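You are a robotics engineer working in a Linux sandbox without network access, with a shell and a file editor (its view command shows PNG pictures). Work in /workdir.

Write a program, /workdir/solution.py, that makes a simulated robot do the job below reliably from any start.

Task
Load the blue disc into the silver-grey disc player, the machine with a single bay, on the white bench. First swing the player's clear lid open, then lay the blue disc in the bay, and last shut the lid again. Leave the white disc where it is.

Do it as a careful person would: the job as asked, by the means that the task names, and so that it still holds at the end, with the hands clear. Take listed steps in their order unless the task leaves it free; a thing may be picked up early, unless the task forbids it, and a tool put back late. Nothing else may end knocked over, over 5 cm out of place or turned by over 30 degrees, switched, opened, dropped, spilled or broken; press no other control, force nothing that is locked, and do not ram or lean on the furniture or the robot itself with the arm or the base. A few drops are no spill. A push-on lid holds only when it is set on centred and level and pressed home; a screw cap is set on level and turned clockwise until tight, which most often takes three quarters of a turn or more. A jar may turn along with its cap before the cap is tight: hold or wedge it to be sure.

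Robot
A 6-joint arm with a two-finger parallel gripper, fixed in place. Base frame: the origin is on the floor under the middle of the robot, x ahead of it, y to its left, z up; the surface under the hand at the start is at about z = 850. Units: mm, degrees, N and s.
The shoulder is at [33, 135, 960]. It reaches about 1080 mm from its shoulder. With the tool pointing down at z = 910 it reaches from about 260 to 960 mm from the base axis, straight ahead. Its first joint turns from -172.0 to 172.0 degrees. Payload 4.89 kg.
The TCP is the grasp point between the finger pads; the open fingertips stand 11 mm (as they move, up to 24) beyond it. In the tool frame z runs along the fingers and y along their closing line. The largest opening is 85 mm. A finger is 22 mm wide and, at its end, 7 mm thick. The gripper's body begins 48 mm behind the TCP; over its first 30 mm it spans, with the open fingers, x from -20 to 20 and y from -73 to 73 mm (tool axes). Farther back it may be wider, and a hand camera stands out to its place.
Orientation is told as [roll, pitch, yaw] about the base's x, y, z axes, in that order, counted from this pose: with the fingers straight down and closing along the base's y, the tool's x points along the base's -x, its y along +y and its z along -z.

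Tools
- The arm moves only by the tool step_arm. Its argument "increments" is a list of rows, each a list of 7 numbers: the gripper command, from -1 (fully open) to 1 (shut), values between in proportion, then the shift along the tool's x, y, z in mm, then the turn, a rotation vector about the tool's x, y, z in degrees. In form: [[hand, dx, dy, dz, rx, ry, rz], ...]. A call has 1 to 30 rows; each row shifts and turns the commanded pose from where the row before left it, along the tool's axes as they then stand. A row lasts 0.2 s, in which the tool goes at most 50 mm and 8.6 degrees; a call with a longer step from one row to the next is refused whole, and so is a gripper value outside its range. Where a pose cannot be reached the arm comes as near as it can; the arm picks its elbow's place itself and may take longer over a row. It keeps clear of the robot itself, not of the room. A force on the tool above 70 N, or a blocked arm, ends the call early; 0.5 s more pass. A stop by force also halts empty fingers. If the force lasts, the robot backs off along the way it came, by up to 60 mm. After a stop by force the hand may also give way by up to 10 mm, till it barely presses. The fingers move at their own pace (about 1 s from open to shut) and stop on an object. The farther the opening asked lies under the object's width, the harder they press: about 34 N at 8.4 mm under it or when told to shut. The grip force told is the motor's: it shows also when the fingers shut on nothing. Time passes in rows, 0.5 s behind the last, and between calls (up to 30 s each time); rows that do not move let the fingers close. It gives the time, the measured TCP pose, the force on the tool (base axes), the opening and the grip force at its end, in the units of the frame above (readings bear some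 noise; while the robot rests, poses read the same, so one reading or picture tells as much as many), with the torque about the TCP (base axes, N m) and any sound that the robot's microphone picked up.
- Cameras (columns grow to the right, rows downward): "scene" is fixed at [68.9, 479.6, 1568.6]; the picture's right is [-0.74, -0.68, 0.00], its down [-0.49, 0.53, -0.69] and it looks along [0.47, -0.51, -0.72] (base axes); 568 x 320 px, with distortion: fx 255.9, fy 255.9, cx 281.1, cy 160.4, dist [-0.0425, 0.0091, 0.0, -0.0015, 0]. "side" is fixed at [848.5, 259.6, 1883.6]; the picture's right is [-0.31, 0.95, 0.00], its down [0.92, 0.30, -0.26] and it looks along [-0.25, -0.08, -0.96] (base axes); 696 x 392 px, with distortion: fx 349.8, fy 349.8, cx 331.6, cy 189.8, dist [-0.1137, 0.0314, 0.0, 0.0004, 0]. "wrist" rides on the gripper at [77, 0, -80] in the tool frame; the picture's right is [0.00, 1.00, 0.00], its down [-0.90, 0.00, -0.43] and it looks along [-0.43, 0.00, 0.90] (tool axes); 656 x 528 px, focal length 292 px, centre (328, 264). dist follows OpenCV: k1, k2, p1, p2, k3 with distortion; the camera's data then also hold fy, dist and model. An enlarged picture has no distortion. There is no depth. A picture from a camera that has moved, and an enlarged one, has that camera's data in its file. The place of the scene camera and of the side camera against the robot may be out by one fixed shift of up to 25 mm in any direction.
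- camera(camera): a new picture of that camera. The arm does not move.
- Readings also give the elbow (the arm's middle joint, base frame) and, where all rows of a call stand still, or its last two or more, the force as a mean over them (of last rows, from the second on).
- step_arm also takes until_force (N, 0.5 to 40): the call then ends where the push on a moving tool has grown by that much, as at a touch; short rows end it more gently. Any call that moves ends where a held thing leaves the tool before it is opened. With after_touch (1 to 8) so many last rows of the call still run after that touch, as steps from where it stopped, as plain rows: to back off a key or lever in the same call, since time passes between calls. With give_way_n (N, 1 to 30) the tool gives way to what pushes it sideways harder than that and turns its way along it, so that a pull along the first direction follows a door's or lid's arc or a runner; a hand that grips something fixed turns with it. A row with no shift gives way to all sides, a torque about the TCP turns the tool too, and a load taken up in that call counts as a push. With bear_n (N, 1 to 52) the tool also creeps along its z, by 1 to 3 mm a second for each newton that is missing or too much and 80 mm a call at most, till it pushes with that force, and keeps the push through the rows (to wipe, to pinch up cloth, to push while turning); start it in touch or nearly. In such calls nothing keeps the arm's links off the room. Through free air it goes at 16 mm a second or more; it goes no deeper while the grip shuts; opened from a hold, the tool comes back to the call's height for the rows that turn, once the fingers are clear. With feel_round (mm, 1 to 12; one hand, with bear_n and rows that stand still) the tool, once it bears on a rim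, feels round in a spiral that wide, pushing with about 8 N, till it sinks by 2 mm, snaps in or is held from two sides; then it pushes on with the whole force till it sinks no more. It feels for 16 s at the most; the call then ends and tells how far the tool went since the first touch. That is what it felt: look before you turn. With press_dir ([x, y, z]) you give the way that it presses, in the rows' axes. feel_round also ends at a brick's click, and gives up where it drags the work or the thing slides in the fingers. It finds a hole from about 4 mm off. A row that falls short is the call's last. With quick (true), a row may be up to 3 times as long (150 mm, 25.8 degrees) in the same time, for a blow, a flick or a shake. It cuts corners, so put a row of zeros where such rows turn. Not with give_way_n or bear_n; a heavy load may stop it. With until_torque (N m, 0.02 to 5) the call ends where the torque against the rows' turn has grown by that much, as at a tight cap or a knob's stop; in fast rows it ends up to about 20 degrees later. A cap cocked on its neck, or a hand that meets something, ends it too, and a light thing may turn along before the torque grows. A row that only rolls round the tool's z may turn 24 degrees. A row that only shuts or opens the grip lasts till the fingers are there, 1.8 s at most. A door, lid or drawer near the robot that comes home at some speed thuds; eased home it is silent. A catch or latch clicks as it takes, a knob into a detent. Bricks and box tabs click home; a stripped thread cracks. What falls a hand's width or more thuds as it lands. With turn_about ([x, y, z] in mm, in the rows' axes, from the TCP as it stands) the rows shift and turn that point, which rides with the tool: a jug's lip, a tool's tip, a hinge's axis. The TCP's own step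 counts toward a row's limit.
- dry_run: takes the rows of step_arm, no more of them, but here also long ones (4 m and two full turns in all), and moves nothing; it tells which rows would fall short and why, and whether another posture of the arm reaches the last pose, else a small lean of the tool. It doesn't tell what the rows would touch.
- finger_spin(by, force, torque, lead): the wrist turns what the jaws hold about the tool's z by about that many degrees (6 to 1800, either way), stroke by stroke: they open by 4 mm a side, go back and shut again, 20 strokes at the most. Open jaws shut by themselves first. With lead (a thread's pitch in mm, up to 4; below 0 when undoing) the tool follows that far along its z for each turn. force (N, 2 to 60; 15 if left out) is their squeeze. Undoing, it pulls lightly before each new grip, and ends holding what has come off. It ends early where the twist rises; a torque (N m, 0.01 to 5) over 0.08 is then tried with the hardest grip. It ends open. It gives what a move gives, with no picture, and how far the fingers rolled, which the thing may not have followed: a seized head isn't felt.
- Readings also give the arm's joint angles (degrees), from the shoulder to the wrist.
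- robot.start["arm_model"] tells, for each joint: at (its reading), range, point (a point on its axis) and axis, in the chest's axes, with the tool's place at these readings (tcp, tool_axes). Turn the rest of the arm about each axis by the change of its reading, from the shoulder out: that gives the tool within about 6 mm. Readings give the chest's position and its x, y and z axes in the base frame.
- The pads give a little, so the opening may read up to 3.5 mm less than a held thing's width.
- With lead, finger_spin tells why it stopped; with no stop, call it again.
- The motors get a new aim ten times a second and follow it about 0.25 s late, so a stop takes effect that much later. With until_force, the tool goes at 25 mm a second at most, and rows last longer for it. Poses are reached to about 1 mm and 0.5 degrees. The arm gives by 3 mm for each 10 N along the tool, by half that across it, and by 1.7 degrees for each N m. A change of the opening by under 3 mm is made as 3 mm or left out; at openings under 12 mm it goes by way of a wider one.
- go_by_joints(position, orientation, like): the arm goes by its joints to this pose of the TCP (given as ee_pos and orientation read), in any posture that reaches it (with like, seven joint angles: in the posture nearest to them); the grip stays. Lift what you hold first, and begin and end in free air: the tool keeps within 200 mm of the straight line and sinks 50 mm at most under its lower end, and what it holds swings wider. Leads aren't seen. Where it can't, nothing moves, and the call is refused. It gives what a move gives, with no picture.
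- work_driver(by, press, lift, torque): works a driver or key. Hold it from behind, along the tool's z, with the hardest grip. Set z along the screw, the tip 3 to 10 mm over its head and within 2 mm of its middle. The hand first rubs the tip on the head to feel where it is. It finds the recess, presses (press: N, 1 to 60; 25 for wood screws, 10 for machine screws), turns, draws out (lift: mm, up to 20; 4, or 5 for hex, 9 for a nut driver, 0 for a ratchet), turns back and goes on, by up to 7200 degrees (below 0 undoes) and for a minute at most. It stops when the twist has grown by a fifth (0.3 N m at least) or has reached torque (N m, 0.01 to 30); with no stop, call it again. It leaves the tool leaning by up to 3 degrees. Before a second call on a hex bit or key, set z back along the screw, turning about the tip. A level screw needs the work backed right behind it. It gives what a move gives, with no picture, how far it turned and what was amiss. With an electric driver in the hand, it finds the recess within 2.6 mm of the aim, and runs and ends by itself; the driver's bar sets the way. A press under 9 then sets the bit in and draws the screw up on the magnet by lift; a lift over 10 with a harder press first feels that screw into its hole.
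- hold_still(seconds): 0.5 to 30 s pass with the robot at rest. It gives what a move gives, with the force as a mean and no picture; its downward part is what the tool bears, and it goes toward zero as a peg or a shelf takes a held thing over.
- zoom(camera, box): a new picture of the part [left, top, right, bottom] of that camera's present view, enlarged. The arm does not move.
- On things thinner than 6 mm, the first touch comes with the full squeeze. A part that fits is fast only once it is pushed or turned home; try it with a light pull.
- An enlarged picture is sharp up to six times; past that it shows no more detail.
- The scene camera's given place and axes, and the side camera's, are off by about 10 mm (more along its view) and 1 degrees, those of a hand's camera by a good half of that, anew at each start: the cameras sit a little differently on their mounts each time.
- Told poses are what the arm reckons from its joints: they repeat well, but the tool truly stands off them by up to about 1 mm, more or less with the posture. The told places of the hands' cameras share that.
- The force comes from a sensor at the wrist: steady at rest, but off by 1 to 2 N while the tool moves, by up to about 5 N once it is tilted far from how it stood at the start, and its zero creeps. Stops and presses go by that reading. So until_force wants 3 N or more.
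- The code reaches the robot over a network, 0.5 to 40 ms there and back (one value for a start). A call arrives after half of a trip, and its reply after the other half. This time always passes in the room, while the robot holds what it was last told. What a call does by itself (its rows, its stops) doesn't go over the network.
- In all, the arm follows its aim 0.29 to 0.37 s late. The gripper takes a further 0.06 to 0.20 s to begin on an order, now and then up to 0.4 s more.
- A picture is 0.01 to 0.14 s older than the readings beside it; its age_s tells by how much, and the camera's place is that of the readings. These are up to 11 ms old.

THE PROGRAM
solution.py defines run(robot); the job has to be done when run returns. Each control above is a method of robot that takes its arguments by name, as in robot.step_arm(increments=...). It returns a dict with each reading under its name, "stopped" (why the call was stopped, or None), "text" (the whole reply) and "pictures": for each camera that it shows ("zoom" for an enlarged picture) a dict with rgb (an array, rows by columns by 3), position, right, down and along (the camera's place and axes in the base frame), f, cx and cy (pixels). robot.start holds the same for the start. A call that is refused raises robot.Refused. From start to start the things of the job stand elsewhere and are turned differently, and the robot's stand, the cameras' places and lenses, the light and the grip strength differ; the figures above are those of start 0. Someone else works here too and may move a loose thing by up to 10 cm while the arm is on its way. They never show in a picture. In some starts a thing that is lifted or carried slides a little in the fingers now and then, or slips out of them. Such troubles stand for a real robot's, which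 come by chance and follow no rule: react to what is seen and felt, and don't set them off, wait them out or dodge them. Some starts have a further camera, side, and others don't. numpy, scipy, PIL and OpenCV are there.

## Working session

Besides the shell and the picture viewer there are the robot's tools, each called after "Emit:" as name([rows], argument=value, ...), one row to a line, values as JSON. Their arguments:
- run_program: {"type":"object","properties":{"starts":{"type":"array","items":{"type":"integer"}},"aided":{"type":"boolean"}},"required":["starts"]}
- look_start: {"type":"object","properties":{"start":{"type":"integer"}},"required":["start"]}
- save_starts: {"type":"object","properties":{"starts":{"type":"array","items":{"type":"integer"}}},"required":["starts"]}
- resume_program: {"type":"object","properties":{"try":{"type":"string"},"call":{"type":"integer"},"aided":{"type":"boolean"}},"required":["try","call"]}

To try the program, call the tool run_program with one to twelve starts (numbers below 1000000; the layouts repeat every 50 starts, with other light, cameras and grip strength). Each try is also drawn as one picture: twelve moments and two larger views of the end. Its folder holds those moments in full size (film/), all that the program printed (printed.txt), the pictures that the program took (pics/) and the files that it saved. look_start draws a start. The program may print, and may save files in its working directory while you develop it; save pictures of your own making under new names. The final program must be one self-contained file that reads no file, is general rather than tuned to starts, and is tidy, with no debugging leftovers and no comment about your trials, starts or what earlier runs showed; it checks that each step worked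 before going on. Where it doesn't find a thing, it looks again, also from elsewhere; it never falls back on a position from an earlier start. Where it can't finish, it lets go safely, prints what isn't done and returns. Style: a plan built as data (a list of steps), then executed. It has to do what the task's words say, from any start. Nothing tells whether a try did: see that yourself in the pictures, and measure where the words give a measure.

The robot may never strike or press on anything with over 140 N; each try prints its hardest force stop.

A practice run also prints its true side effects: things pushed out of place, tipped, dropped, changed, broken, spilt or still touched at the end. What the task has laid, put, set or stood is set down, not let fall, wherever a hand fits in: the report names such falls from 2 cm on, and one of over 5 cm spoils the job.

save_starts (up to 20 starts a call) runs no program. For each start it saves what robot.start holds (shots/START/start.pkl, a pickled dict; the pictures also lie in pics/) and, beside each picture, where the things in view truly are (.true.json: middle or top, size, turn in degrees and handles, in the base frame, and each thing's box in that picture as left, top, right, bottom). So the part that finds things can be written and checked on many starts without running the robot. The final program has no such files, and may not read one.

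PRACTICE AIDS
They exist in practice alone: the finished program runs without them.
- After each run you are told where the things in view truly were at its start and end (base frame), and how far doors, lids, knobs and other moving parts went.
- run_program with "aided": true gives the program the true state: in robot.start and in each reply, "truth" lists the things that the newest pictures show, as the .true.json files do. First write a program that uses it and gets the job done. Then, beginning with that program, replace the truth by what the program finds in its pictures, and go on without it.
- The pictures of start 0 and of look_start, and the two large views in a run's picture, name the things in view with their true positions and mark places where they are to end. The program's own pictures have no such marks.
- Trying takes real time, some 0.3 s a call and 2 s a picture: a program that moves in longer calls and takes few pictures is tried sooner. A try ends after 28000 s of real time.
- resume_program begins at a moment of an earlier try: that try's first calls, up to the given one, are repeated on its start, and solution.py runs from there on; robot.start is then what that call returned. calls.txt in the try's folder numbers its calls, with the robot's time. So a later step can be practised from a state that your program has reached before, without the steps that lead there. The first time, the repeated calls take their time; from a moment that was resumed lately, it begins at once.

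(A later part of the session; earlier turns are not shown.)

Emit:
run_program(starts=[0,2,3,4,5,6], aided=true)

```text
start 0: the program ran to its end; ended at 117 s after 81 calls; force stops 0; side effects: none; picture: runs/012_start0/film.png
truly, at the start (base frame, mm): player lid middle [870.0, 234.0, 936.0], turned to -0.0 degrees (shut 0.0, open 100.0); master disc middle [635.0, 89.0, 851.0], turned -23.0 degrees; player bay top [873.0, 237.0, 910.0], turned -45.0 degrees; blank disc middle [435.0, 223.0, 851.0], turned -45.0 degrees; copier start button middle [590.0, 336.0, 928.0], slid to -0.0 (shut 0.0, open 3.0)
truly, at the end (base frame, mm): player lid middle [870.0, 234.0, 936.0], turned to -0.0 degrees (shut 0.0, open 100.0); master disc middle [873.0, 237.0, 919.0], turned 2.0 degrees; player bay top [873.0, 237.0, 910.0], turned -45.0 degrees; player skip button middle [787.0, 151.0, 913.0], slid to -0.0 (shut 0.0, open 3.0); player stop button middle [822.0, 115.0, 913.0], slid to -0.0 (shut 0.0, open 3.0); player play button middle [752.0, 186.0, 913.0], slid to -0.0 (shut 0.0, open 3.0); disc player middle [887.0, 180.0, 891.0], turned -45.0 degrees; player power switch middle [978.0, 139.0, 916.0], slid to 0.0 (shut 0.0, open 14.0); player mains cord middle [1016.0, 285.0, 876.0]; copier start button middle [590.0, 336.0, 928.0], slid to -0.0 (shut 0.0, open 3.0); disc copy lid middle [669.0, 438.0, 951.0], turned to -0.0 degrees (shut 0.0, open 100.0); player mains plug middle [1104.0, 290.0, 905.0], turned -45.0 degrees; store bench second drawer middle [630.0, 106.0, 727.0], slid to 0.0 (shut 0.0, open 360.0); disc copier middle [576.0, 477.0, 898.0], turned -45.0 degrees
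truly, parts that move: player lid turns from 0 (shut) to 100 (open) degrees: -0 at the start, -0 to 96.3 on the way, -0 at the end; copier start button slides from 0 (shut) to 3 (open) mm: -0 at the start, -0 to -0 on the way, -0 at the end; player play button slides from 0 (shut) to 3 (open) mm: -0 at the start, -0 to -0 on the way, -0 at the end; player skip button slides from 0 (shut) to 3 (open) mm: -0 at the start, -0 to -0 on the way, -0 at the end; player stop button slides from 0 (shut) to 3 (open) mm: -0 at the start, -0 to -0 on the way, -0 at the end; disc copy lid turns from 0 (shut) to 100 (open) degrees: -0 at the start, -0 to -0 on the way, -0 at the end; store bench second drawer slides from 0 (shut) to 360 (open) mm: 0 at the start, 0 to 0 on the way, 0 at the end; player power switch slides from 0 (shut) to 14 (open) mm: 0 at the start, 0 to 0 on the way, 0 at the end
e
down t 80.4 uvz [493.9 744.1 964.5] err [-0.2  0.6 -0.8] [ 0.1 -0.1 -0.1] F [-1.7  1.8 -1.2] T [ 0.04 -0.01  0.04] gap 1.1 gf 26.7 J [-12, 54, 0, 49, 75, 27, -32] []
down INHAND [ 0.3 -0.1 70.2] 1.1 None
loose t 82.9 uvz [492.3 745.  970.4] err [ 0.1 -0.3 -0.8] [ 0.1 -0.1 -0.1] F [-1.4  1.7 -2.1] T [0.13 0.11 0.04] gap 14.8 gf 0.1 J [-12, 54, 0, 49, 74, 27, -32] []
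low t 84.5 uvz [493.8 744.8 960.4] err [ 0.8  0.3 -0.4] [0.3 0.  0.1] F [-1.3  1.1 -1. ] T [ 0.03 -0.01 -0.01] gap 14.8 gf 0.0 J [-10, 51, 0, 51, 87, 39, -19] []
      disc along 2.0 across 0.1 z 19.0 tilt 18 [908.0, 951.0]
low t 86.0 uvz [494.4 744.  948.9] err [ 0.7  0.2 -0.2] [ 0.1 -0.1  0.1] F [-1.1  0.5 -0.5] T [ 0.01 -0.08 -0.01] gap 14.8 gf 0.3 J [-8, 50, 0, 51, 93, 48, -14] []
      disc along 2.0 across 0.1 z 12.0 tilt 11 [909.0, 936.0]
back t 89.2 uvz [528.8 711.5 999.9] err [0.3 0.  0.2] [ 0.1 -0.2  0. ] F [-1.1  0.8 -1.7] T [ 0.07  0.01 -0.01] gap 14.8 gf 0.0 J [-11, 49, 0, 45, 83, 49, -18] []
      disc along 0.0 across 0.0 z 9.0 tilt 0 [918.0, 919.0]
look t 91.7 uvz [ 449.9  714.8 1119.8] err [ 0.2 -0.1 -0.2] [ 0.1 -0.1 -0. ] F [ 0.7 -0.3  0.1] T [0.04 0.08 0.01] gap 85.0 gf 0.0 J [1, 34, 0, 50, 94, 81, -43] []
look t 93.2 uvz [ 449.9  775.1 1039.9] err [ 0.2  0.2 -0.1] [-0.1  0.1 -0.1] F [ 0.5 -0.5  0.8] T [0.06 0.07 0.01] gap 85.0 gf 0.0 J [6, 53, 0, 25, 79, 90, -38] []
 t 98.0 uvz [ 449.8  870.  1114.8] err [ 0.1 -0.3 -0.3] [-0.2  0.2 -0.1] F [ 1.3 -0.9  0.3] T [0.08 0.13 0.13] gap 64.1 gf 0.0 J [3, 43, 0, 50, 128, 63, -33] []
grip t 99.8 uvz [ 449.9  869.8 1114.9] err [ 0.2 -0.4 -0.2] [-0.2  0.2 -0.1] F [ 0.7 -1.7  0.5] T [-0.03 -0.2  -0.09] gap 43.9 gf 19.6 J [3, 43, 0, 50, 128, 63, -33] []
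shut t 112.0 uvz [449.9 679.1 947.6] err [ 0.1 -2.9  0.2] [-0.2  0.  -0.3] F [ -0.3 -10.2   1.1] T [0.1  0.03 0.23] gap 43.9 gf 20.1 J [-9, 32, 0, 101, 168, 51, -42] [('heard', 'click')]
time_s: 112.0
ee_pos: [798.3, 162.1, 947.6]
orientation: [-0.2, -49.9, 44.9]
ft_force: [-7.4, -7.0, 1.1]
wrist_torque: [0.09, -0.05, 0.23]
finger_gap: 43.9
grip_force: 20.1
joint angles: [-9.7, 32.5, 0.0, 101.4, 168.6, 51.6, -42.1]
elbow: [286.0, -32.1, 1318.1]
joints allow a turn about the tool's z of: [210.0, -130.0]
chest position: [-0.2, 0.0, 960.0]
chest axes: [[1.0, 0.0, 0.0002], [0.0, 1.0, 0.0001], [-0.0002, -0.0001, 1.0]]
heard: click
look t 116.7 uvz [ 450.1  714.5 1120.5] err [ 0.4 -0.4  0.5] [-0.2  0.1 -0. ] F [ 0.6 -0.8  0.3] T [0.1  0.08 0.01] gap 85.3 gf 0.0 J [1, 34, 0, 50, 93, 82, -42] []

start 2: the program ran to its end; ended at 120 s after 82 calls; force stops 0; side effects: none; picture: runs/012_start2/film.png
truly, at the start (base frame, mm): player lid middle [799.0, 234.0, 936.0], turned to -0.0 degrees (shut 0.0, open 100.0); master disc middle [682.0, 12.0, 851.0], turned -141.0 degrees; player bay top [802.0, 237.0, 910.0], turned -45.0 degrees; copier start button middle [520.0, 336.0, 928.0], slid to -0.0 (shut 0.0, open 3.0); copier power switch middle [357.0, 494.0, 931.0], slid to 0.0 (shut 0.0, open 14.0)
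truly, at the end (base frame, mm): player lid middle [799.0, 234.0, 936.0], turned to -0.0 degrees (shut 0.0, open 100.0); master disc middle [803.0, 238.0, 919.0], turned -116.0 degrees; player bay top [803.0, 237.0, 910.0], turned -45.0 degrees; player skip button middle [716.0, 151.0, 913.0], slid to -0.0 (shut 0.0, open 3.0); player stop button middle [752.0, 116.0, 913.0], slid to -0.0 (shut 0.0, open 3.0); player play button middle [681.0, 186.0, 913.0], slid to -0.0 (shut 0.0, open 3.0); disc player middle [817.0, 181.0, 891.0], turned -45.0 degrees; player power switch middle [907.0, 140.0, 916.0], slid to 0.0 (shut 0.0, open 14.0); player mains cord middle [946.0, 286.0, 876.0]; copier start button middle [520.0, 336.0, 928.0], slid to -0.0 (shut 0.0, open 3.0); disc copy lid middle [598.0, 438.0, 951.0], turned to -0.0 degrees (shut 0.0, open 100.0); player mains plug middle [1033.0, 291.0, 905.0], turned -45.0 degrees; store bench second drawer middle [559.0, 106.0, 727.0], slid to 0.0 (shut 0.0, open 360.0); disc copier middle [505.0, 477.0, 898.0], turned -45.0 degrees
truly, parts that move: player lid turns from 0 (shut) to 100 (open) degrees: -0 at the start, -0 to 95.8 on the way, -0 at the end; copier start button slides from 0 (shut) to 3 (open) mm: -0 at the start, -0 to -0 on the way, -0 at the end; copier power switch slides from 0 (shut) to 14 (open) mm: 0 at the start, 0 to 0 on the way, 0 at the end; player stop button slides from 0 (shut) to 3 (open) mm: -0 at the start, -0 to -0 on the way, -0 at the end; player skip button slides from 0 (shut) to 3 (open) mm: -0 at the start, -0 to -0 on the way, -0 at the end; player play button slides from 0 (shut) to 3 (open) mm: -0 at the start, -0 to -0 on the way, -0 at the end; store bench second drawer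 slides from 0 (shut) to 360 (open) mm: 0 at the start, 0 to 0 on the way, 0 at the end; player power switch slides from 0 (shut) to 14 (open) mm: 0 at the start, 0 to 0 on the way, 0 at the end
4 70. ] 1.2 None
down t 83.1 uvz [445.1 693.6 964.8] err [ 1.2  0.3 -0.5] [ 0.1 -0.2 -0.4] F [ 0.1  2.5 -2.7] T [0.13 0.18 0.22] gap 1.2 gf 30.6 J [-13, 43, 0, 69, 82, 28, -34] []
down INHAND [-0.5 -0.3 70.5] 1.2 None
loose t 85.8 uvz [442.9 695.4 971. ] err [ 1.   0.3 -0.2] [ 0.1 -0.1 -0.4] F [ 0.6  1.9 -2.7] T [0.17 0.23 0.18] gap 14.7 gf 0.1 J [-13, 43, 0, 69, 82, 28, -33] []
low t 87.4 uvz [444.8 694.5 960.8] err [2.  0.2 0. ] [ 0.2  0.1 -0.1] F [-0.1  2.3 -2.3] T [0.   0.14 0.15] gap 14.7 gf 0.1 J [-11, 41, 0, 70, 94, 39, -20] []
      disc along 0.9 across 2.0 z 20.0 tilt 19 [904.0, 955.0]
low t 89.0 uvz [444.5 694.  949. ] err [ 1.   0.3 -0.1] [ 0.1  0.  -0. ] F [ 0.7  1.6 -1.2] T [-0.06  0.11  0.14] gap 14.7 gf 0.1 J [-9, 40, 0, 70, 100, 48, -14] []
      disc along 1.9 across 2.1 z 13.0 tilt 12 [906.0, 939.0]
back t 92.3 uvz [479.6 661.3 999.8] err [1.3 0.  0.1] [ 0.1 -0.1 -0.1] F [ 0.4  1.3 -2.1] T [0.01 0.16 0.11] gap 14.7 gf 0.1 J [-12, 38, 0, 65, 90, 49, -19] []
      disc along 1.0 across 1.0 z 9.0 tilt 0 [918.0, 919.0]
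look t 94.8 uvz [ 400.6  664.9 1120.6] err [1.1 0.2 0.6] [ 0.1  0.2 -0.2] F [0.3 1.1 0.1] T [-0.18  0.05 -0.02] gap 85.1 gf 0.1 J [1, 23, 0, 67, 99, 81, -42] []
look t 96.1 uvz [ 400.5  724.6 1040.2] err [ 1.  -0.   0.2] [ 0.   0.3 -0.1] F [1.  0.6 0.3] T [-0.07  0.13  0.  ] gap 85.1 gf 0.0 J [7, 39, 0, 52, 90, 89, -37] []
 t 101.0 uvz [ 401.6  819.7 1115.2] err [ 2.1 -0.3  0.1] [ 0.2 -0.  -0.3] F [ 0.8  1.8 -1. ] T [-0.08  0.06  0.05] gap 63.9 gf 0.0 J [3, 33, 0, 68, 136, 63, -32] []
grip t 102.9 uvz [ 399.3  820.5 1115.8] err [-0.2  0.4  0.7] [ 0.2  0.1 -0.1] F [-5.   1.3 -1.1] T [-0.21 -0.19 -0.07] gap 43.9 gf 18.5 J [4, 33, 0, 68, 135, 63, -32] []
shut t 115.0 uvz [399.2 631.  947.9] err [-0.3 -0.8  0.5] [0.4 0.1 0.2] F [-2.3 -0.1  1.1] T [ 0.01  0.16 -0.06] gap 43.9 gf 18.6 J [-11, 25, 0, 113, 172, 50, -43] [('heard', 'click')]
time_s: 115.0
ee_pos: [728.5, 163.9, 947.9]
orientation: [0.5, -50.3, 44.8]
ft_force: [-1.7, 1.5, 1.1]
wrist_torque: [0.12, 0.11, -0.06]
finger_gap: 43.9
grip_force: 18.6
joint angles: [-11.1, 25.4, 0.0, 113.7, 172.7, 50.1, -43.6]
elbow: [240.0, -28.0, 1344.0]
joints allow a turn about the tool's z of: [210.0, -130.0]
chest position: [-0.3, -0.0, 959.9]
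chest axes: [[1.0, 0.0, 0.0002], [0.0, 1.0, 0.0], [-0.0002, 0.0, 1.0]]
heard: click
look t 119.9 uvz [ 400.8  665.  1120.5] err [1.3 0.3 0.5] [ 0.1 -0.  -0.3] F [ 0.9  0.5 -0.6] T [-0.07  0.13  0.  ] gap 85.1 gf 0.0 J [1, 23, 0, 67, 99, 81, -42] []

start 3: the program ran to its end; ended at 112 s after 81 calls; force stops 0; side effects: none; picture: runs/012_start3/film.png
truly, at the start (base frame, mm): player lid middle [799.0, 305.0, 936.0], turned to -0.0 degrees (shut 0.0, open 100.0); master disc middle [566.0, 76.0, 851.0], turned -93.0 degrees; player bay top [802.0, 308.0, 910.0], turned -45.0 degrees
truly, at the end (base frame, mm): player lid middle [799.0, 305.0, 936.0], turned to -0.0 degrees (shut 0.0, open 100.0); master disc middle [803.0, 311.0, 921.0], turned -67.0 degrees; player bay top [803.0, 308.0, 910.0], turned -45.0 degrees; player skip button middle [716.0, 222.0, 913.0], slid to -0.0 (shut 0.0, open 3.0); player play button middle [681.0, 257.0, 913.0], slid to -0.0 (shut 0.0, open 3.0); player stop button middle [752.0, 186.0, 913.0], slid to -0.0 (shut 0.0, open 3.0); disc player middle [817.0, 251.0, 891.0], turned -45.0 degrees; player power switch middle [907.0, 210.0, 916.0], slid to 0.0 (shut 0.0, open 14.0); player mains cord middle [946.0, 356.0, 876.0]; copier start button middle [520.0, 407.0, 928.0], slid to -0.0 (shut 0.0, open 3.0); disc copy lid middle [598.0, 509.0, 951.0], turned to -0.0 degrees (shut 0.0, open 100.0); player mains plug middle [1033.0, 361.0, 905.0], turned -45.0 degrees; store bench second drawer middle [559.0, 177.0, 727.0], slid to 0.0 (shut 0.0, open 360.0); disc copier middle [505.0, 548.0, 898.0], turned -45.0 degrees
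truly, parts that move: player lid turns from 0 (shut) to 100 (open) degrees: -0 at the start, -0 to 96.2 on the way, -0 at the end; player skip button slides from 0 (shut) to 3 (open) mm: -0 at the start, -0 to -0 on the way, -0 at the end; player play button slides from 0 (shut) to 3 (open) mm: -0 at the start, -0 to -0 on the way, -0 at the end; player stop button slides from 0 (shut) to 3 (open) mm: -0 at the start, -0 to -0 on the way, -0 at the end; copier start button slides from 0 (shut) to 3 (open) mm: -0 at the start, -0 to -0 on the way, -0 at the end; store bench second drawer slides from 0 (shut) to 360 (open) mm: 0 at the start, 0 to 0 on the way, 0 at the end; disc copy lid turns from 0 (shut) to 100 (open) degrees: -0 at the start, -0 to -0 on the way, -0 at the end; player power switch slides from 0 (shut) to 14 (open) mm: 0 at the start, 0 to 0 on the way, 0 at the end
394.  743.6 964.7] err [ 0.3  0.1 -0.6] [-0.  -0.  -0.3] F [-1.1  0.4  3.1] T [-0.23 -0.34 -0.06] gap 1.2 gf 28.7 J [-8, 43, 0, 72, 94, 25, -23] []
down INHAND [ 0.5 -0.8 71.3] 1.2 None
loose t 78.9 uvz [392.2 745.2 970.8] err [ 0.5 -0.1 -0.4] [-0.  -0.  -0.3] F [-1.2 -0.2  2.8] T [-0.15 -0.32 -0.15] gap 14.7 gf 0.1 J [-8, 43, 0, 71, 94, 25, -22] []
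low t 80.5 uvz [393.6 744.5 960.2] err [ 1.1 -0.  -0.6] [ 0.   0.  -0.2] F [-1.  -0.1  2.5] T [-0.11 -0.3  -0.08] gap 14.7 gf 0.2 J [-5, 41, 0, 71, 103, 38, -12] []
      disc along 2.0 across 1.1 z 19.0 tilt 18 [905.0, 953.0]
low t 82.0 uvz [394.  743.9 949. ] err [ 0.7  0.  -0.1] [-0.2 -0.2 -0.1] F [-1.2  0.1  2.1] T [-0.07 -0.25 -0.03] gap 14.7 gf 0.1 J [-3, 40, 0, 70, 106, 48, -7] []
      disc along 3.0 across 1.1 z 12.0 tilt 11 [907.0, 936.0]
back t 85.2 uvz [428.9 710.6 999.9] err [ 0.9 -0.8  0.2] [-0.2 -0.2 -0.2] F [-1.3 -0.4  2.1] T [-0.04 -0.25 -0.1 ] gap 14.7 gf 0.1 J [-7, 38, 0, 67, 97, 48, -12] []
      disc along 3.0 across 1.1 z 11.0 tilt 10 [906.0, 936.0]
look t 87.6 uvz [ 349.   714.3 1119.4] err [-0.3 -0.6 -0.6] [-0.1 -0.3  0. ] F [ 0.3 -0.4  0.5] T [0.04 0.03 0.05] gap 84.9 gf 0.0 J [7, 26, 0, 63, 100, 82, -36] []
look t 89.0 uvz [ 349.7  774.6 1039.2] err [ 0.4 -0.3 -0.8] [-0.3 -0.1 -0.1] F [ 0.  -0.4  0.3] T [ 0.06 -0.01  0.03] gap 84.9 gf 0.0 J [12, 43, 0, 45, 88, 90, -32] []
 t 93.8 uvz [ 350.4  869.5 1115.4] err [ 1.1 -0.8  0.3] [-0.  -0.3 -0.2] F [ 1.3 -0.1  1.2] T [-0.09  0.05  0.16] gap 63.9 gf 0.1 J [9, 36, 0, 63, 136, 67, -27] []
grip t 95.6 uvz [ 349.3  869.5 1114.7] err [-0.  -0.8 -0.4] [ 0.  -0.2 -0. ] F [-1.3 -0.2  2.1] T [-0.08  0.38  0.31] gap 44.1 gf 18.2 J [9, 36, 0, 63, 136, 67, -27] []
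shut t 107.7 uvz [349.2 678.9 947. ] err [-0.1 -3.2 -0.4] [-0.  -0.2  0. ] F [-0.8 -9.   2.9] T [-0.17  0.06  0.15] gap 44.1 gf 18.1 J [-3, 27, 0, 112, 178, 55, -35] [('heard', 'click')]
time_s: 107.7
ee_pos: [727.0, 233.1, 947.0]
orientation: [-0.2, -50.2, 45.2]
ft_force: [-6.9, -5.8, 2.9]
wrist_torque: [-0.08, 0.16, 0.15]
finger_gap: 44.1
grip_force: 18.1
joint angles: [-3.5, 27.4, 0.0, 112.1, 178.0, 55.0, -35.9]
elbow: [255.9, -5.2, 1337.0]
joints allow a turn about the tool's z of: [210.0, -140.0]
chest position: [-0.3, -0.2, 960.2]
chest axes: [[1.0, 0.0, 0.0003], [0.0, 1.0, 0.0001], [-0.0003, -0.0001, 1.0]]
heard: click
look t 112.3 uvz [ 349.2  714.4 1120.1] err [-0.1 -0.5  0.1] [ 0.  -0.1 -0.1] F [ 0.  -0.4  0.7] T [ 0.04 -0.02  0.04] gap 85.2 gf 0.2 J [7, 26, 0, 63, 99, 82, -36] []

start 4: the program ran to its end; ended at 75 s after 55 calls; force stops 0; side effects: disc master was dropped, not set down; master disc was let fall 9 cm into its place; picture: runs/012_start4/film.png
truly, at the start (base frame, mm): player lid middle [799.0, 305.0, 936.0], turned to -0.0 degrees (shut 0.0, open 100.0); master disc middle [558.0, 89.0, 851.0], turned 67.0 degrees; player bay top [802.0, 308.0, 910.0], turned -45.0 degrees; copier start button middle [520.0, 407.0, 928.0], slid to -0.0 (shut 0.0, open 3.0); blank disc middle [364.0, 294.0, 851.0], turned -45.0 degrees; player play button middle [681.0, 257.0, 913.0], slid to -0.0 (shut 0.0, open 3.0); player skip button middle [716.0, 222.0, 913.0], slid to -0.0 (shut 0.0, open 3.0)
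truly, at the end (base frame, mm): player lid middle [864.0, 369.0, 1020.0], turned to 94.5 degrees (shut 0.0, open 100.0); master disc middle [630.0, 200.0, 884.0], turned -78.0 degrees; player bay top [802.0, 308.0, 910.0], turned -45.0 degrees; player stop button middle [752.0, 186.0, 913.0], slid to -0.0 (shut 0.0, open 3.0); disc player middle [817.0, 251.0, 891.0], turned -45.0 degrees; player skip button middle [716.0, 222.0, 913.0], slid to -0.0 (shut 0.0, open 3.0); player power switch middle [907.0, 210.0, 916.0], slid to 0.0 (shut 0.0, open 14.0); player play button middle [681.0, 257.0, 913.0], slid to -0.0 (shut 0.0, open 3.0); player mains cord middle [946.0, 356.0, 876.0]; player mains plug middle [1033.0, 361.0, 905.0], turned -45.0 degrees; copier start button middle [520.0, 407.0, 928.0], slid to -0.0 (shut 0.0, open 3.0); disc copy lid middle [598.0, 509.0, 951.0], turned to -0.0 degrees (shut 0.0, open 100.0); store bench second drawer middle [559.0, 177.0, 727.0], slid to 0.0 (shut 0.0, open 360.0); copier mains plug middle [728.0, 665.0, 905.0], turned -45.0 degrees; disc copier middle [505.0, 548.0, 898.0], turned -45.0 degrees
truly, parts that move: player lid turns from 0 (shut) to 100 (open) degrees: -0 at the start, -0 to 94.5 on the way, 94.5 at the end; copier start button slides from 0 (shut) to 3 (open) mm: -0 at the start, -0 to -0 on the way, -0 at the end; player play button slides from 0 (shut) to 3 (open) mm: -0 at the start, -0 to -0 on the way, -0 at the end; player skip button slides from 0 (shut) to 3 (open) mm: -0 at the start, -0 to -0 on the way, -0 at the end; player stop button slides from 0 (shut) to 3 (open) mm: -0 at the start, -0 to -0 on the way, -0 at the end; store bench second drawer slides from 0 (shut) to 360 (open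) mm: 0 at the start, 0 to 0 on the way, 0 at the end; player power switch slides from 0 (shut) to 14 (open) mm: 0 at the start, 0 to 0 on the way, 0 at the end; disc copy lid turns from 0 (shut) to 100 (open) degrees: -0 at the start, -0 to -0 on the way, -0 at the end
9] T [-0.38  0.11 -0.02] gap 43.9 gf 20.4 J [9, 36, 0, 63, 136, 66, -27] []
look t 42.5 uvz [ 349.7  715.  1120.9] err [0.4 0.1 0.9] [ 0.3 -0.1  0.1] F [0.  1.6 0.3] T [-0.21  0.03  0.  ] gap 85.3 gf 0.1 J [7, 26, 0, 63, 99, 82, -36] []
   disc [331.6 457.5 851. ]
STOP stopped in row 6: the force on the tool changed by as much as was asked; the commanded pose now lies on the row's line, as far along as the tool got
drag t 51.6 uvz [332.1 388.5 874.7] err [0.5 2.3 3.1] [ 0.2 -0.2 -0. ] F [-0.8  2.8 10.5] T [0.04 0.01 0.  ] gap 0.0 gf 22.8 J [-12, 5, 0, 127, 133, 89, -57] []
   disc [335.2 377.6 851. ]
STOP stopped in row 6: the force on the tool changed by as much as was asked; the commanded pose now lies on the row's line, as far along as the tool got
drag t 57.8 uvz [335.7 387.4 874.9] err [0.1 1.4 3.2] [ 0.  -0.1 -0. ] F [0.1 3.3 8.3] T [-0.13 -0.04  0.01] gap 0.0 gf 23.1 J [-12, 5, 0, 126, 133, 89, -57] []
   disc [335.2 367.7 851. ]
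before t 64.2 uvz [376.  265.2 850.2] err [-0.8  0.5 -0.4] [ 0.1  0.2 -0.2] F [ 0.1 -2.3  3.4] T [-0.42 -0.1  -0.11] gap 24.7 gf 0.0 J [-63, 34, 0, 121, 66, 40, -89] []
in t 66.5 uvz [361.1 301.9 850.1] err [-0.6 -0.  -0.5] [-0.1  0.1 -0.2] F [-0.7 -2.1  1.9] T [-0.22 -0.02 -0.21] gap 24.7 gf 0.1 J [-59, 33, 0, 123, 67, 36, -89] []
grip t 68.1 uvz [361.2 301.8 850.4] err [-0.6 -0.1 -0.2] [ 0.   0.1 -0.2] F [-0.6 -2.   3.7] T [-0.18 -0.06 -0.21] gap 1.3 gf 25.8 J [-59, 34, 0, 123, 67, 36, -89] []
grip INHAND [-0.3  0.6 70.9] 1.3 None
lift INHAND [  1.4 -28.   75.2] 1.3 None
STOP stopped in row 17: the held thing left the tool; the commanded pose is now the measured one
over t 74.4 uvz [ 394.6  744.2 1008.2] err [0. 0. 0.] [0. 0. 0.] F [-0.1 -2.3  2.7] T [-0.06 -0.18 -0.25] gap 0.0 gf 26.6 J [-8, 41, 0, 68, 87, 26, -24] [('heard', 'click, click')]
over INHAND [ 172.  -127.5   16.4] 0.0 stopped in row 17: the held thing left the tool; the commanded pose is now the measured one
time_s: 74.4
ee_pos: [805.2, 247.2, 1008.2]
orientation: [66.0, 0.3, 2.1]
ft_force: [-1.7, -1.6, 2.7]
wrist_torque: [-0.17, -0.09, -0.25]
finger_gap: 0.0
grip_force: 26.6
joint angles: [-8.2, 41.5, 0.0, 68.5, 87.8, 26.1, -24.1]
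elbow: [338.9, -33.1, 1279.0]
joints allow a turn about the tool's z of: [200.0, -150.0]
chest position: [-0.2, 0.0, 960.1]
chest axes: [[1.0, 0.0, 0.0001], [0.0, 1.0, 0.0], [-0.0001, 0.0, 1.0]]
heard: click, click
stopped in row 17: the held thing left the tool; the commanded pose is now the measured one
LOST [304.1 592.6 886. ]

start 5: the program ran to its end; ended at 116 s after 81 calls; force stops 0; side effects: none; picture: runs/012_start5/film.png
truly, at the start (base frame, mm): player lid middle [764.0, 199.0, 936.0], turned to -0.0 degrees (shut 0.0, open 100.0); master disc middle [677.0, -148.0, 851.0], turned 157.0 degrees; player bay top [767.0, 202.0, 910.0], turned -45.0 degrees; player play button middle [646.0, 151.0, 913.0], slid to -0.0 (shut 0.0, open 3.0); player skip button middle [681.0, 116.0, 913.0], slid to -0.0 (shut 0.0, open 3.0); player stop button middle [716.0, 80.0, 913.0], slid to -0.0 (shut 0.0, open 3.0)
truly, at the end (base frame, mm): player lid middle [764.0, 199.0, 936.0], turned to -0.0 degrees (shut 0.0, open 100.0); master disc middle [766.0, 210.0, 921.0], turned -176.0 degrees; player bay top [767.0, 202.0, 910.0], turned -45.0 degrees; player skip button middle [681.0, 116.0, 913.0], slid to -0.0 (shut 0.0, open 3.0); player stop button middle [716.0, 80.0, 913.0], slid to -0.0 (shut 0.0, open 3.0); player play button middle [646.0, 151.0, 913.0], slid to -0.0 (shut 0.0, open 3.0); disc player middle [781.0, 145.0, 891.0], turned -45.0 degrees; player power switch middle [872.0, 104.0, 916.0], slid to 0.0 (shut 0.0, open 14.0); player mains cord middle [910.0, 250.0, 876.0]; copier start button middle [484.0, 301.0, 928.0], slid to -0.0 (shut 0.0, open 3.0); disc copy lid middle [562.0, 403.0, 951.0], turned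 to -0.0 degrees (shut 0.0, open 100.0); player mains plug middle [997.0, 255.0, 905.0], turned -45.0 degrees; disc copier middle [470.0, 442.0, 898.0], turned -45.0 degrees; store bench second drawer middle [523.0, 71.0, 727.0], slid to 0.0 (shut 0.0, open 360.0)
truly, parts that move: player lid turns from 0 (shut) to 100 (open) degrees: -0 at the start, -0 to 95.9 on the way, -0 at the end; player play button slides from 0 (shut) to 3 (open) mm: -0 at the start, -0 to -0 on the way, -0 at the end; player skip button slides from 0 (shut) to 3 (open) mm: -0 at the start, -0 to -0 on the way, -0 at the end; player stop button slides from 0 (shut) to 3 (open) mm: -0 at the start, -0 to -0 on the way, -0 at the end; copier start button slides from 0 (shut) to 3 (open) mm: -0 at the start, -0 to -0 on the way, -0 at the end; player power switch slides from 0 (shut) to 14 (open) mm: 0 at the start, 0 to 0 on the way, 0 at the end; store bench second drawer slides from 0 (shut) to 360 (open) mm: 0 at the start, 0 to 0 on the way, 0 at the end; store bench third drawer slides from 0 (shut) to 360 (open) mm: 0 at the start, 0 to 0 on the way, 0 at the end
own t 80.5 uvz [443.7 644.2 965.1] err [-0.2  0.4 -0.2] [0.2 0.1 0.2] F [1.7 0.3 2.5] T [-0.28 -0.05  0.36] gap 1.2 gf 18.1 J [-17, 40, 0, 74, 77, 30, -40] []
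down INHAND [ 0.5  1.2 77.4] 1.2 None
loose t 82.9 uvz [442.  645.2 970.5] err [ 0.1 -0.4 -0.7] [0.2 0.  0.2] F [1.4 0.6 2.1] T [-0.25 -0.03  0.33] gap 14.8 gf 0.2 J [-16, 39, 0, 74, 77, 30, -40] []
low t 84.5 uvz [443.  645.  961.1] err [0.2 0.1 0.3] [ 0.3 -0.1  0.1] F [ 1.  -0.4  2.9] T [-0.24 -0.06  0.17] gap 14.8 gf 0.0 J [-14, 36, 0, 77, 93, 40, -26] []
      disc along 9.0 across -0.7 z 18.0 tilt 17 [909.0, 946.0]
low t 86.0 uvz [443.5 644.5 948.8] err [-0.   0.3 -0.3] [-0.1  0.1  0.1] F [ 1.  -0.4  2.4] T [-0.14 -0.    0.12] gap 14.8 gf 0.1 J [-12, 35, 0, 78, 100, 49, -19] []
      disc along 8.0 across -0.7 z 11.0 tilt 10 [909.0, 933.0]
back t 89.2 uvz [ 477.9  611.6 1000.1] err [-0.3 -0.2  0.4] [-0.1 -0.   0.1] F [ 0.2 -0.4  1.7] T [-0.12 -0.04  0.09] gap 14.8 gf 0.1 J [-16, 33, 0, 72, 90, 50, -23] []
      disc along 8.0 across -0.7 z 11.0 tilt 10 [909.0, 933.0]
look t 91.6 uvz [ 400.3  615.5 1120.5] err [0.8 0.3 0.5] [0.1 0.3 0.1] F [ 0.8 -0.  -0.2] T [0.01 0.13 0.03] gap 84.8 gf 0.0 J [-1, 17, 0, 75, 101, 81, -46] []
look t 92.9 uvz [ 399.8  675.1 1040.2] err [ 0.3 -0.   0.2] [ 0.1  0.1 -0. ] F [-0.3 -0.1  0.2] T [ 0.01 -0.05 -0.02] gap 84.8 gf 0.2 J [4, 31, 0, 63, 95, 89, -40] []
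 t 97.7 uvz [ 399.9  770.3 1115.3] err [ 0.4 -0.2  0.2] [-0.1  0.1 -0. ] F [ 1.3 -1.3  1.3] T [0.02 0.19 0.21] gap 64.0 gf 0.1 J [1, 26, 0, 77, 137, 62, -35] []
grip t 99.5 uvz [ 399.8  770.3 1115.5] err [ 0.3 -0.2  0.4] [-0.1  0.1 -0.1] F [ 1.4 -1.   1.1] T [0.1  0.18 0.12] gap 44.0 gf 19.6 J [1, 26, 0, 77, 137, 62, -35] []
shut t 111.7 uvz [399.3 580.2 947.8] err [-0.2 -2.2  0.4] [ 0.   0.1 -0.1] F [ 2.9 -6.7  2.3] T [-0.04  0.34  0.46] gap 44.0 gf 20.1 J [-15, 20, 0, 120, 171, 48, -48] [('heard', 'click')]
time_s: 111.7
ee_pos: [692.6, 127.9, 947.8]
orientation: [0.2, -50.0, 44.7]
ft_force: [-2.7, -6.8, 2.3]
wrist_torque: [0.21, 0.27, 0.46]
finger_gap: 44.0
grip_force: 20.1
joint angles: [-15.8, 20.7, 0.0, 120.3, 171.3, 48.0, -48.8]
elbow: [207.0, -34.0, 1358.0]
joints allow a turn about the tool's z of: [220.0, -120.0]
chest position: [-0.1, -0.1, 960.0]
chest axes: [[1.0, 0.0, 0.0001], [0.0, 1.0, 0.0001], [-0.0001, -0.0001, 1.0]]
heard: click
look t 116.3 uvz [ 399.9  614.8 1120.8] err [ 0.4 -0.4  0.8] [ 0.2  0.2 -0. ] F [ 0.4 -0.6  1. ] T [0.06 0.06 0.01] gap 85.2 gf 0.0 J [-1, 17, 0, 75, 101, 81, -46] []

start 6: the program ran to its end; ended at 76 s after 55 calls; force stops 0; side effects: none; picture: runs/012_start6/film.png
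truly, at the start (base frame, mm): player lid middle [799.0, 234.0, 936.0], turned to -0.0 degrees (shut 0.0, open 100.0); master disc middle [705.0, -164.0, 851.0], turned 131.0 degrees; player bay top [802.0, 237.0, 910.0], turned -45.0 degrees
truly, at the end (base frame, mm): player lid middle [864.0, 299.0, 1020.0], turned to 94.8 degrees (shut 0.0, open 100.0); master disc middle [667.0, -65.0, 851.0], turned 144.0 degrees; player bay top [802.0, 237.0, 910.0], turned -45.0 degrees; player stop button middle [752.0, 116.0, 913.0], slid to -0.0 (shut 0.0, open 3.0); player skip button middle [716.0, 151.0, 913.0], slid to -0.0 (shut 0.0, open 3.0); player play button middle [681.0, 186.0, 913.0], slid to -0.0 (shut 0.0, open 3.0); disc player middle [817.0, 181.0, 891.0], turned -45.0 degrees; player power switch middle [907.0, 140.0, 916.0], slid to 0.0 (shut 0.0, open 14.0); store bench second drawer middle [559.0, 106.0, 727.0], slid to 0.0 (shut 0.0, open 360.0); sponge middle [873.0, -286.0, 866.0]; copier start button middle [520.0, 336.0, 928.0], slid to -0.0 (shut 0.0, open 3.0); blank disc middle [364.0, 223.0, 851.0], turned -45.0 degrees
truly, parts that move: player lid turns from 0 (shut) to 100 (open) degrees: -0 at the start, -0 to 94.8 on the way, 94.8 at the end; copier start button slides from 0 (shut) to 3 (open) mm: -0 at the start, -0 to -0 on the way, -0 at the end; player stop button slides from 0 (shut) to 3 (open) mm: -0 at the start, -0 to -0 on the way, -0 at the end; player skip button slides from 0 (shut) to 3 (open) mm: -0 at the start, -0 to -0 on the way, -0 at the end; player play button slides from 0 (shut) to 3 (open) mm: -0 at the start, -0 to -0 on the way, -0 at the end; player power switch slides from 0 (shut) to 14 (open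) mm: 0 at the start, 0 to 0 on the way, 0 at the end; store bench second drawer slides from 0 (shut) to 360 (open) mm: 0 at the start, 0 to 0 on the way, 0 at the end; store bench third drawer slides from 0 (shut) to 360 (open) mm: 0 at the start, 0 to 0 on the way, 0 at the end
  0.1 -0. ] F [ 3.4 -2.1  3.4] T [ 0.01 -0.04 -0.07] gap 43.9 gf 24.7 J [4, 32, 0, 68, 135, 64, -32] []
look t 44.8 uvz [ 399.4  664.5 1119.5] err [-0.1 -0.1 -0.5] [ 0.1 -0.1  0.1] F [ 0.4  0.6 -0.1] T [-0.07  0.07  0.  ] gap 85.3 gf 0.0 J [1, 23, 0, 67, 100, 81, -42] []
   disc [614.5 382.5 851. ]
STOP stopped in row 7: the force on the tool changed by as much as was asked; the commanded pose now lies on the row's line, as far along as the tool got
drag t 54.4 uvz [615.  337.4 874.7] err [0.4 0.3 3. ] [ 0.  -0.1 -0. ] F [-0.6  3.4  9. ] T [-0.08 -0.   -0.01] gap 0.0 gf 31.7 J [-29, 28, 0, 95, 123, 89, -75] []
   disc [617.3 321.7 851. ]
STOP stopped in row 6: the force on the tool changed by as much as was asked; the commanded pose now lies on the row's line, as far along as the tool got
drag t 61.4 uvz [617.8 335.4 874.7] err [-0.3  1.2  3.1] [ 0.1 -0.2  0. ] F [0.  2.3 7.5] T [ 0.01 -0.01  0.01] gap 0.0 gf 31.9 J [-30, 28, 0, 94, 123, 90, -75] []
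   disc [617.3 317.5 851. ]
before t 67.8 uvz [659.  214.1 850.9] err [ 0.1 -0.5  0.3] [-0.1 -0.2 -0.3] F [-2.3 -0.8 -0.5] T [ 0.07  0.04 -0.43] gap 24.7 gf 0.0 J [-60, 60, 0, 63, 34, 36, -90] []
in t 70.0 uvz [643.2 251.7 850.5] err [-0.7  0.1 -0.1] [-0.  -0.1 -0.3] F [-2.1 -1.3 -0.5] T [ 0.07  0.03 -0.44] gap 24.7 gf 0.0 J [-57, 58, 0, 68, 36, 34, -90] []
grip t 71.4 uvz [643.2 251.6 850.5] err [-0.7 -0.1 -0.1] [-0.  -0.1 -0.3] F [-2.2 -1.1 -0.4] T [ 0.06  0.04 -0.46] gap 1.3 gf 34.5 J [-57, 58, 0, 68, 36, 34, -90] []
grip INHAND [ 0.6  0.5 70.4] 1.3 None
lift INHAND [ 0.1  0.2 70.5] 1.3 None
STOP stopped in row 9: the held thing left the tool; the commanded pose is now the measured one
over t 76.1 uvz [504.5 430.  990.2] err [0. 0. 0.] [0. 0. 0.] F [-1.5 -0.6 -0.6] T [ 0.09  0.01 -0.31] gap 0.0 gf 33.8 J [-37, 30, 0, 85, 60, 37, -61] []
over INHAND [  -6.4 -133.6   37.5] 0.0 stopped in row 9: the held thing left the tool; the commanded pose is now the measured one
time_s: 76.1
ee_pos: [660.8, -52.7, 990.2]
orientation: [69.5, -0.4, -5.7]
ft_force: [-1.5, 0.6, -0.6]
wrist_torque: [0.07, -0.06, -0.31]
finger_gap: 0.0
grip_force: 33.8
joint angles: [-37.8, 30.5, 0.0, 85.1, 60.9, 37.4, -61.1]
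elbow: [235.0, -127.0, 1326.0]
joints allow a turn about the tool's z of: [230.0, -110.0]
chest position: [0.1, 0.1, 960.0]
chest axes: [[1.0, 0.0001, -0.0001], [-0.0001, 1.0, -0.0001], [0.0001, 0.0001, 1.0]]
stopped in row 9: the held thing left the tool; the commanded pose is now the measured one
LOST [517.6 425.7 852. ]
```

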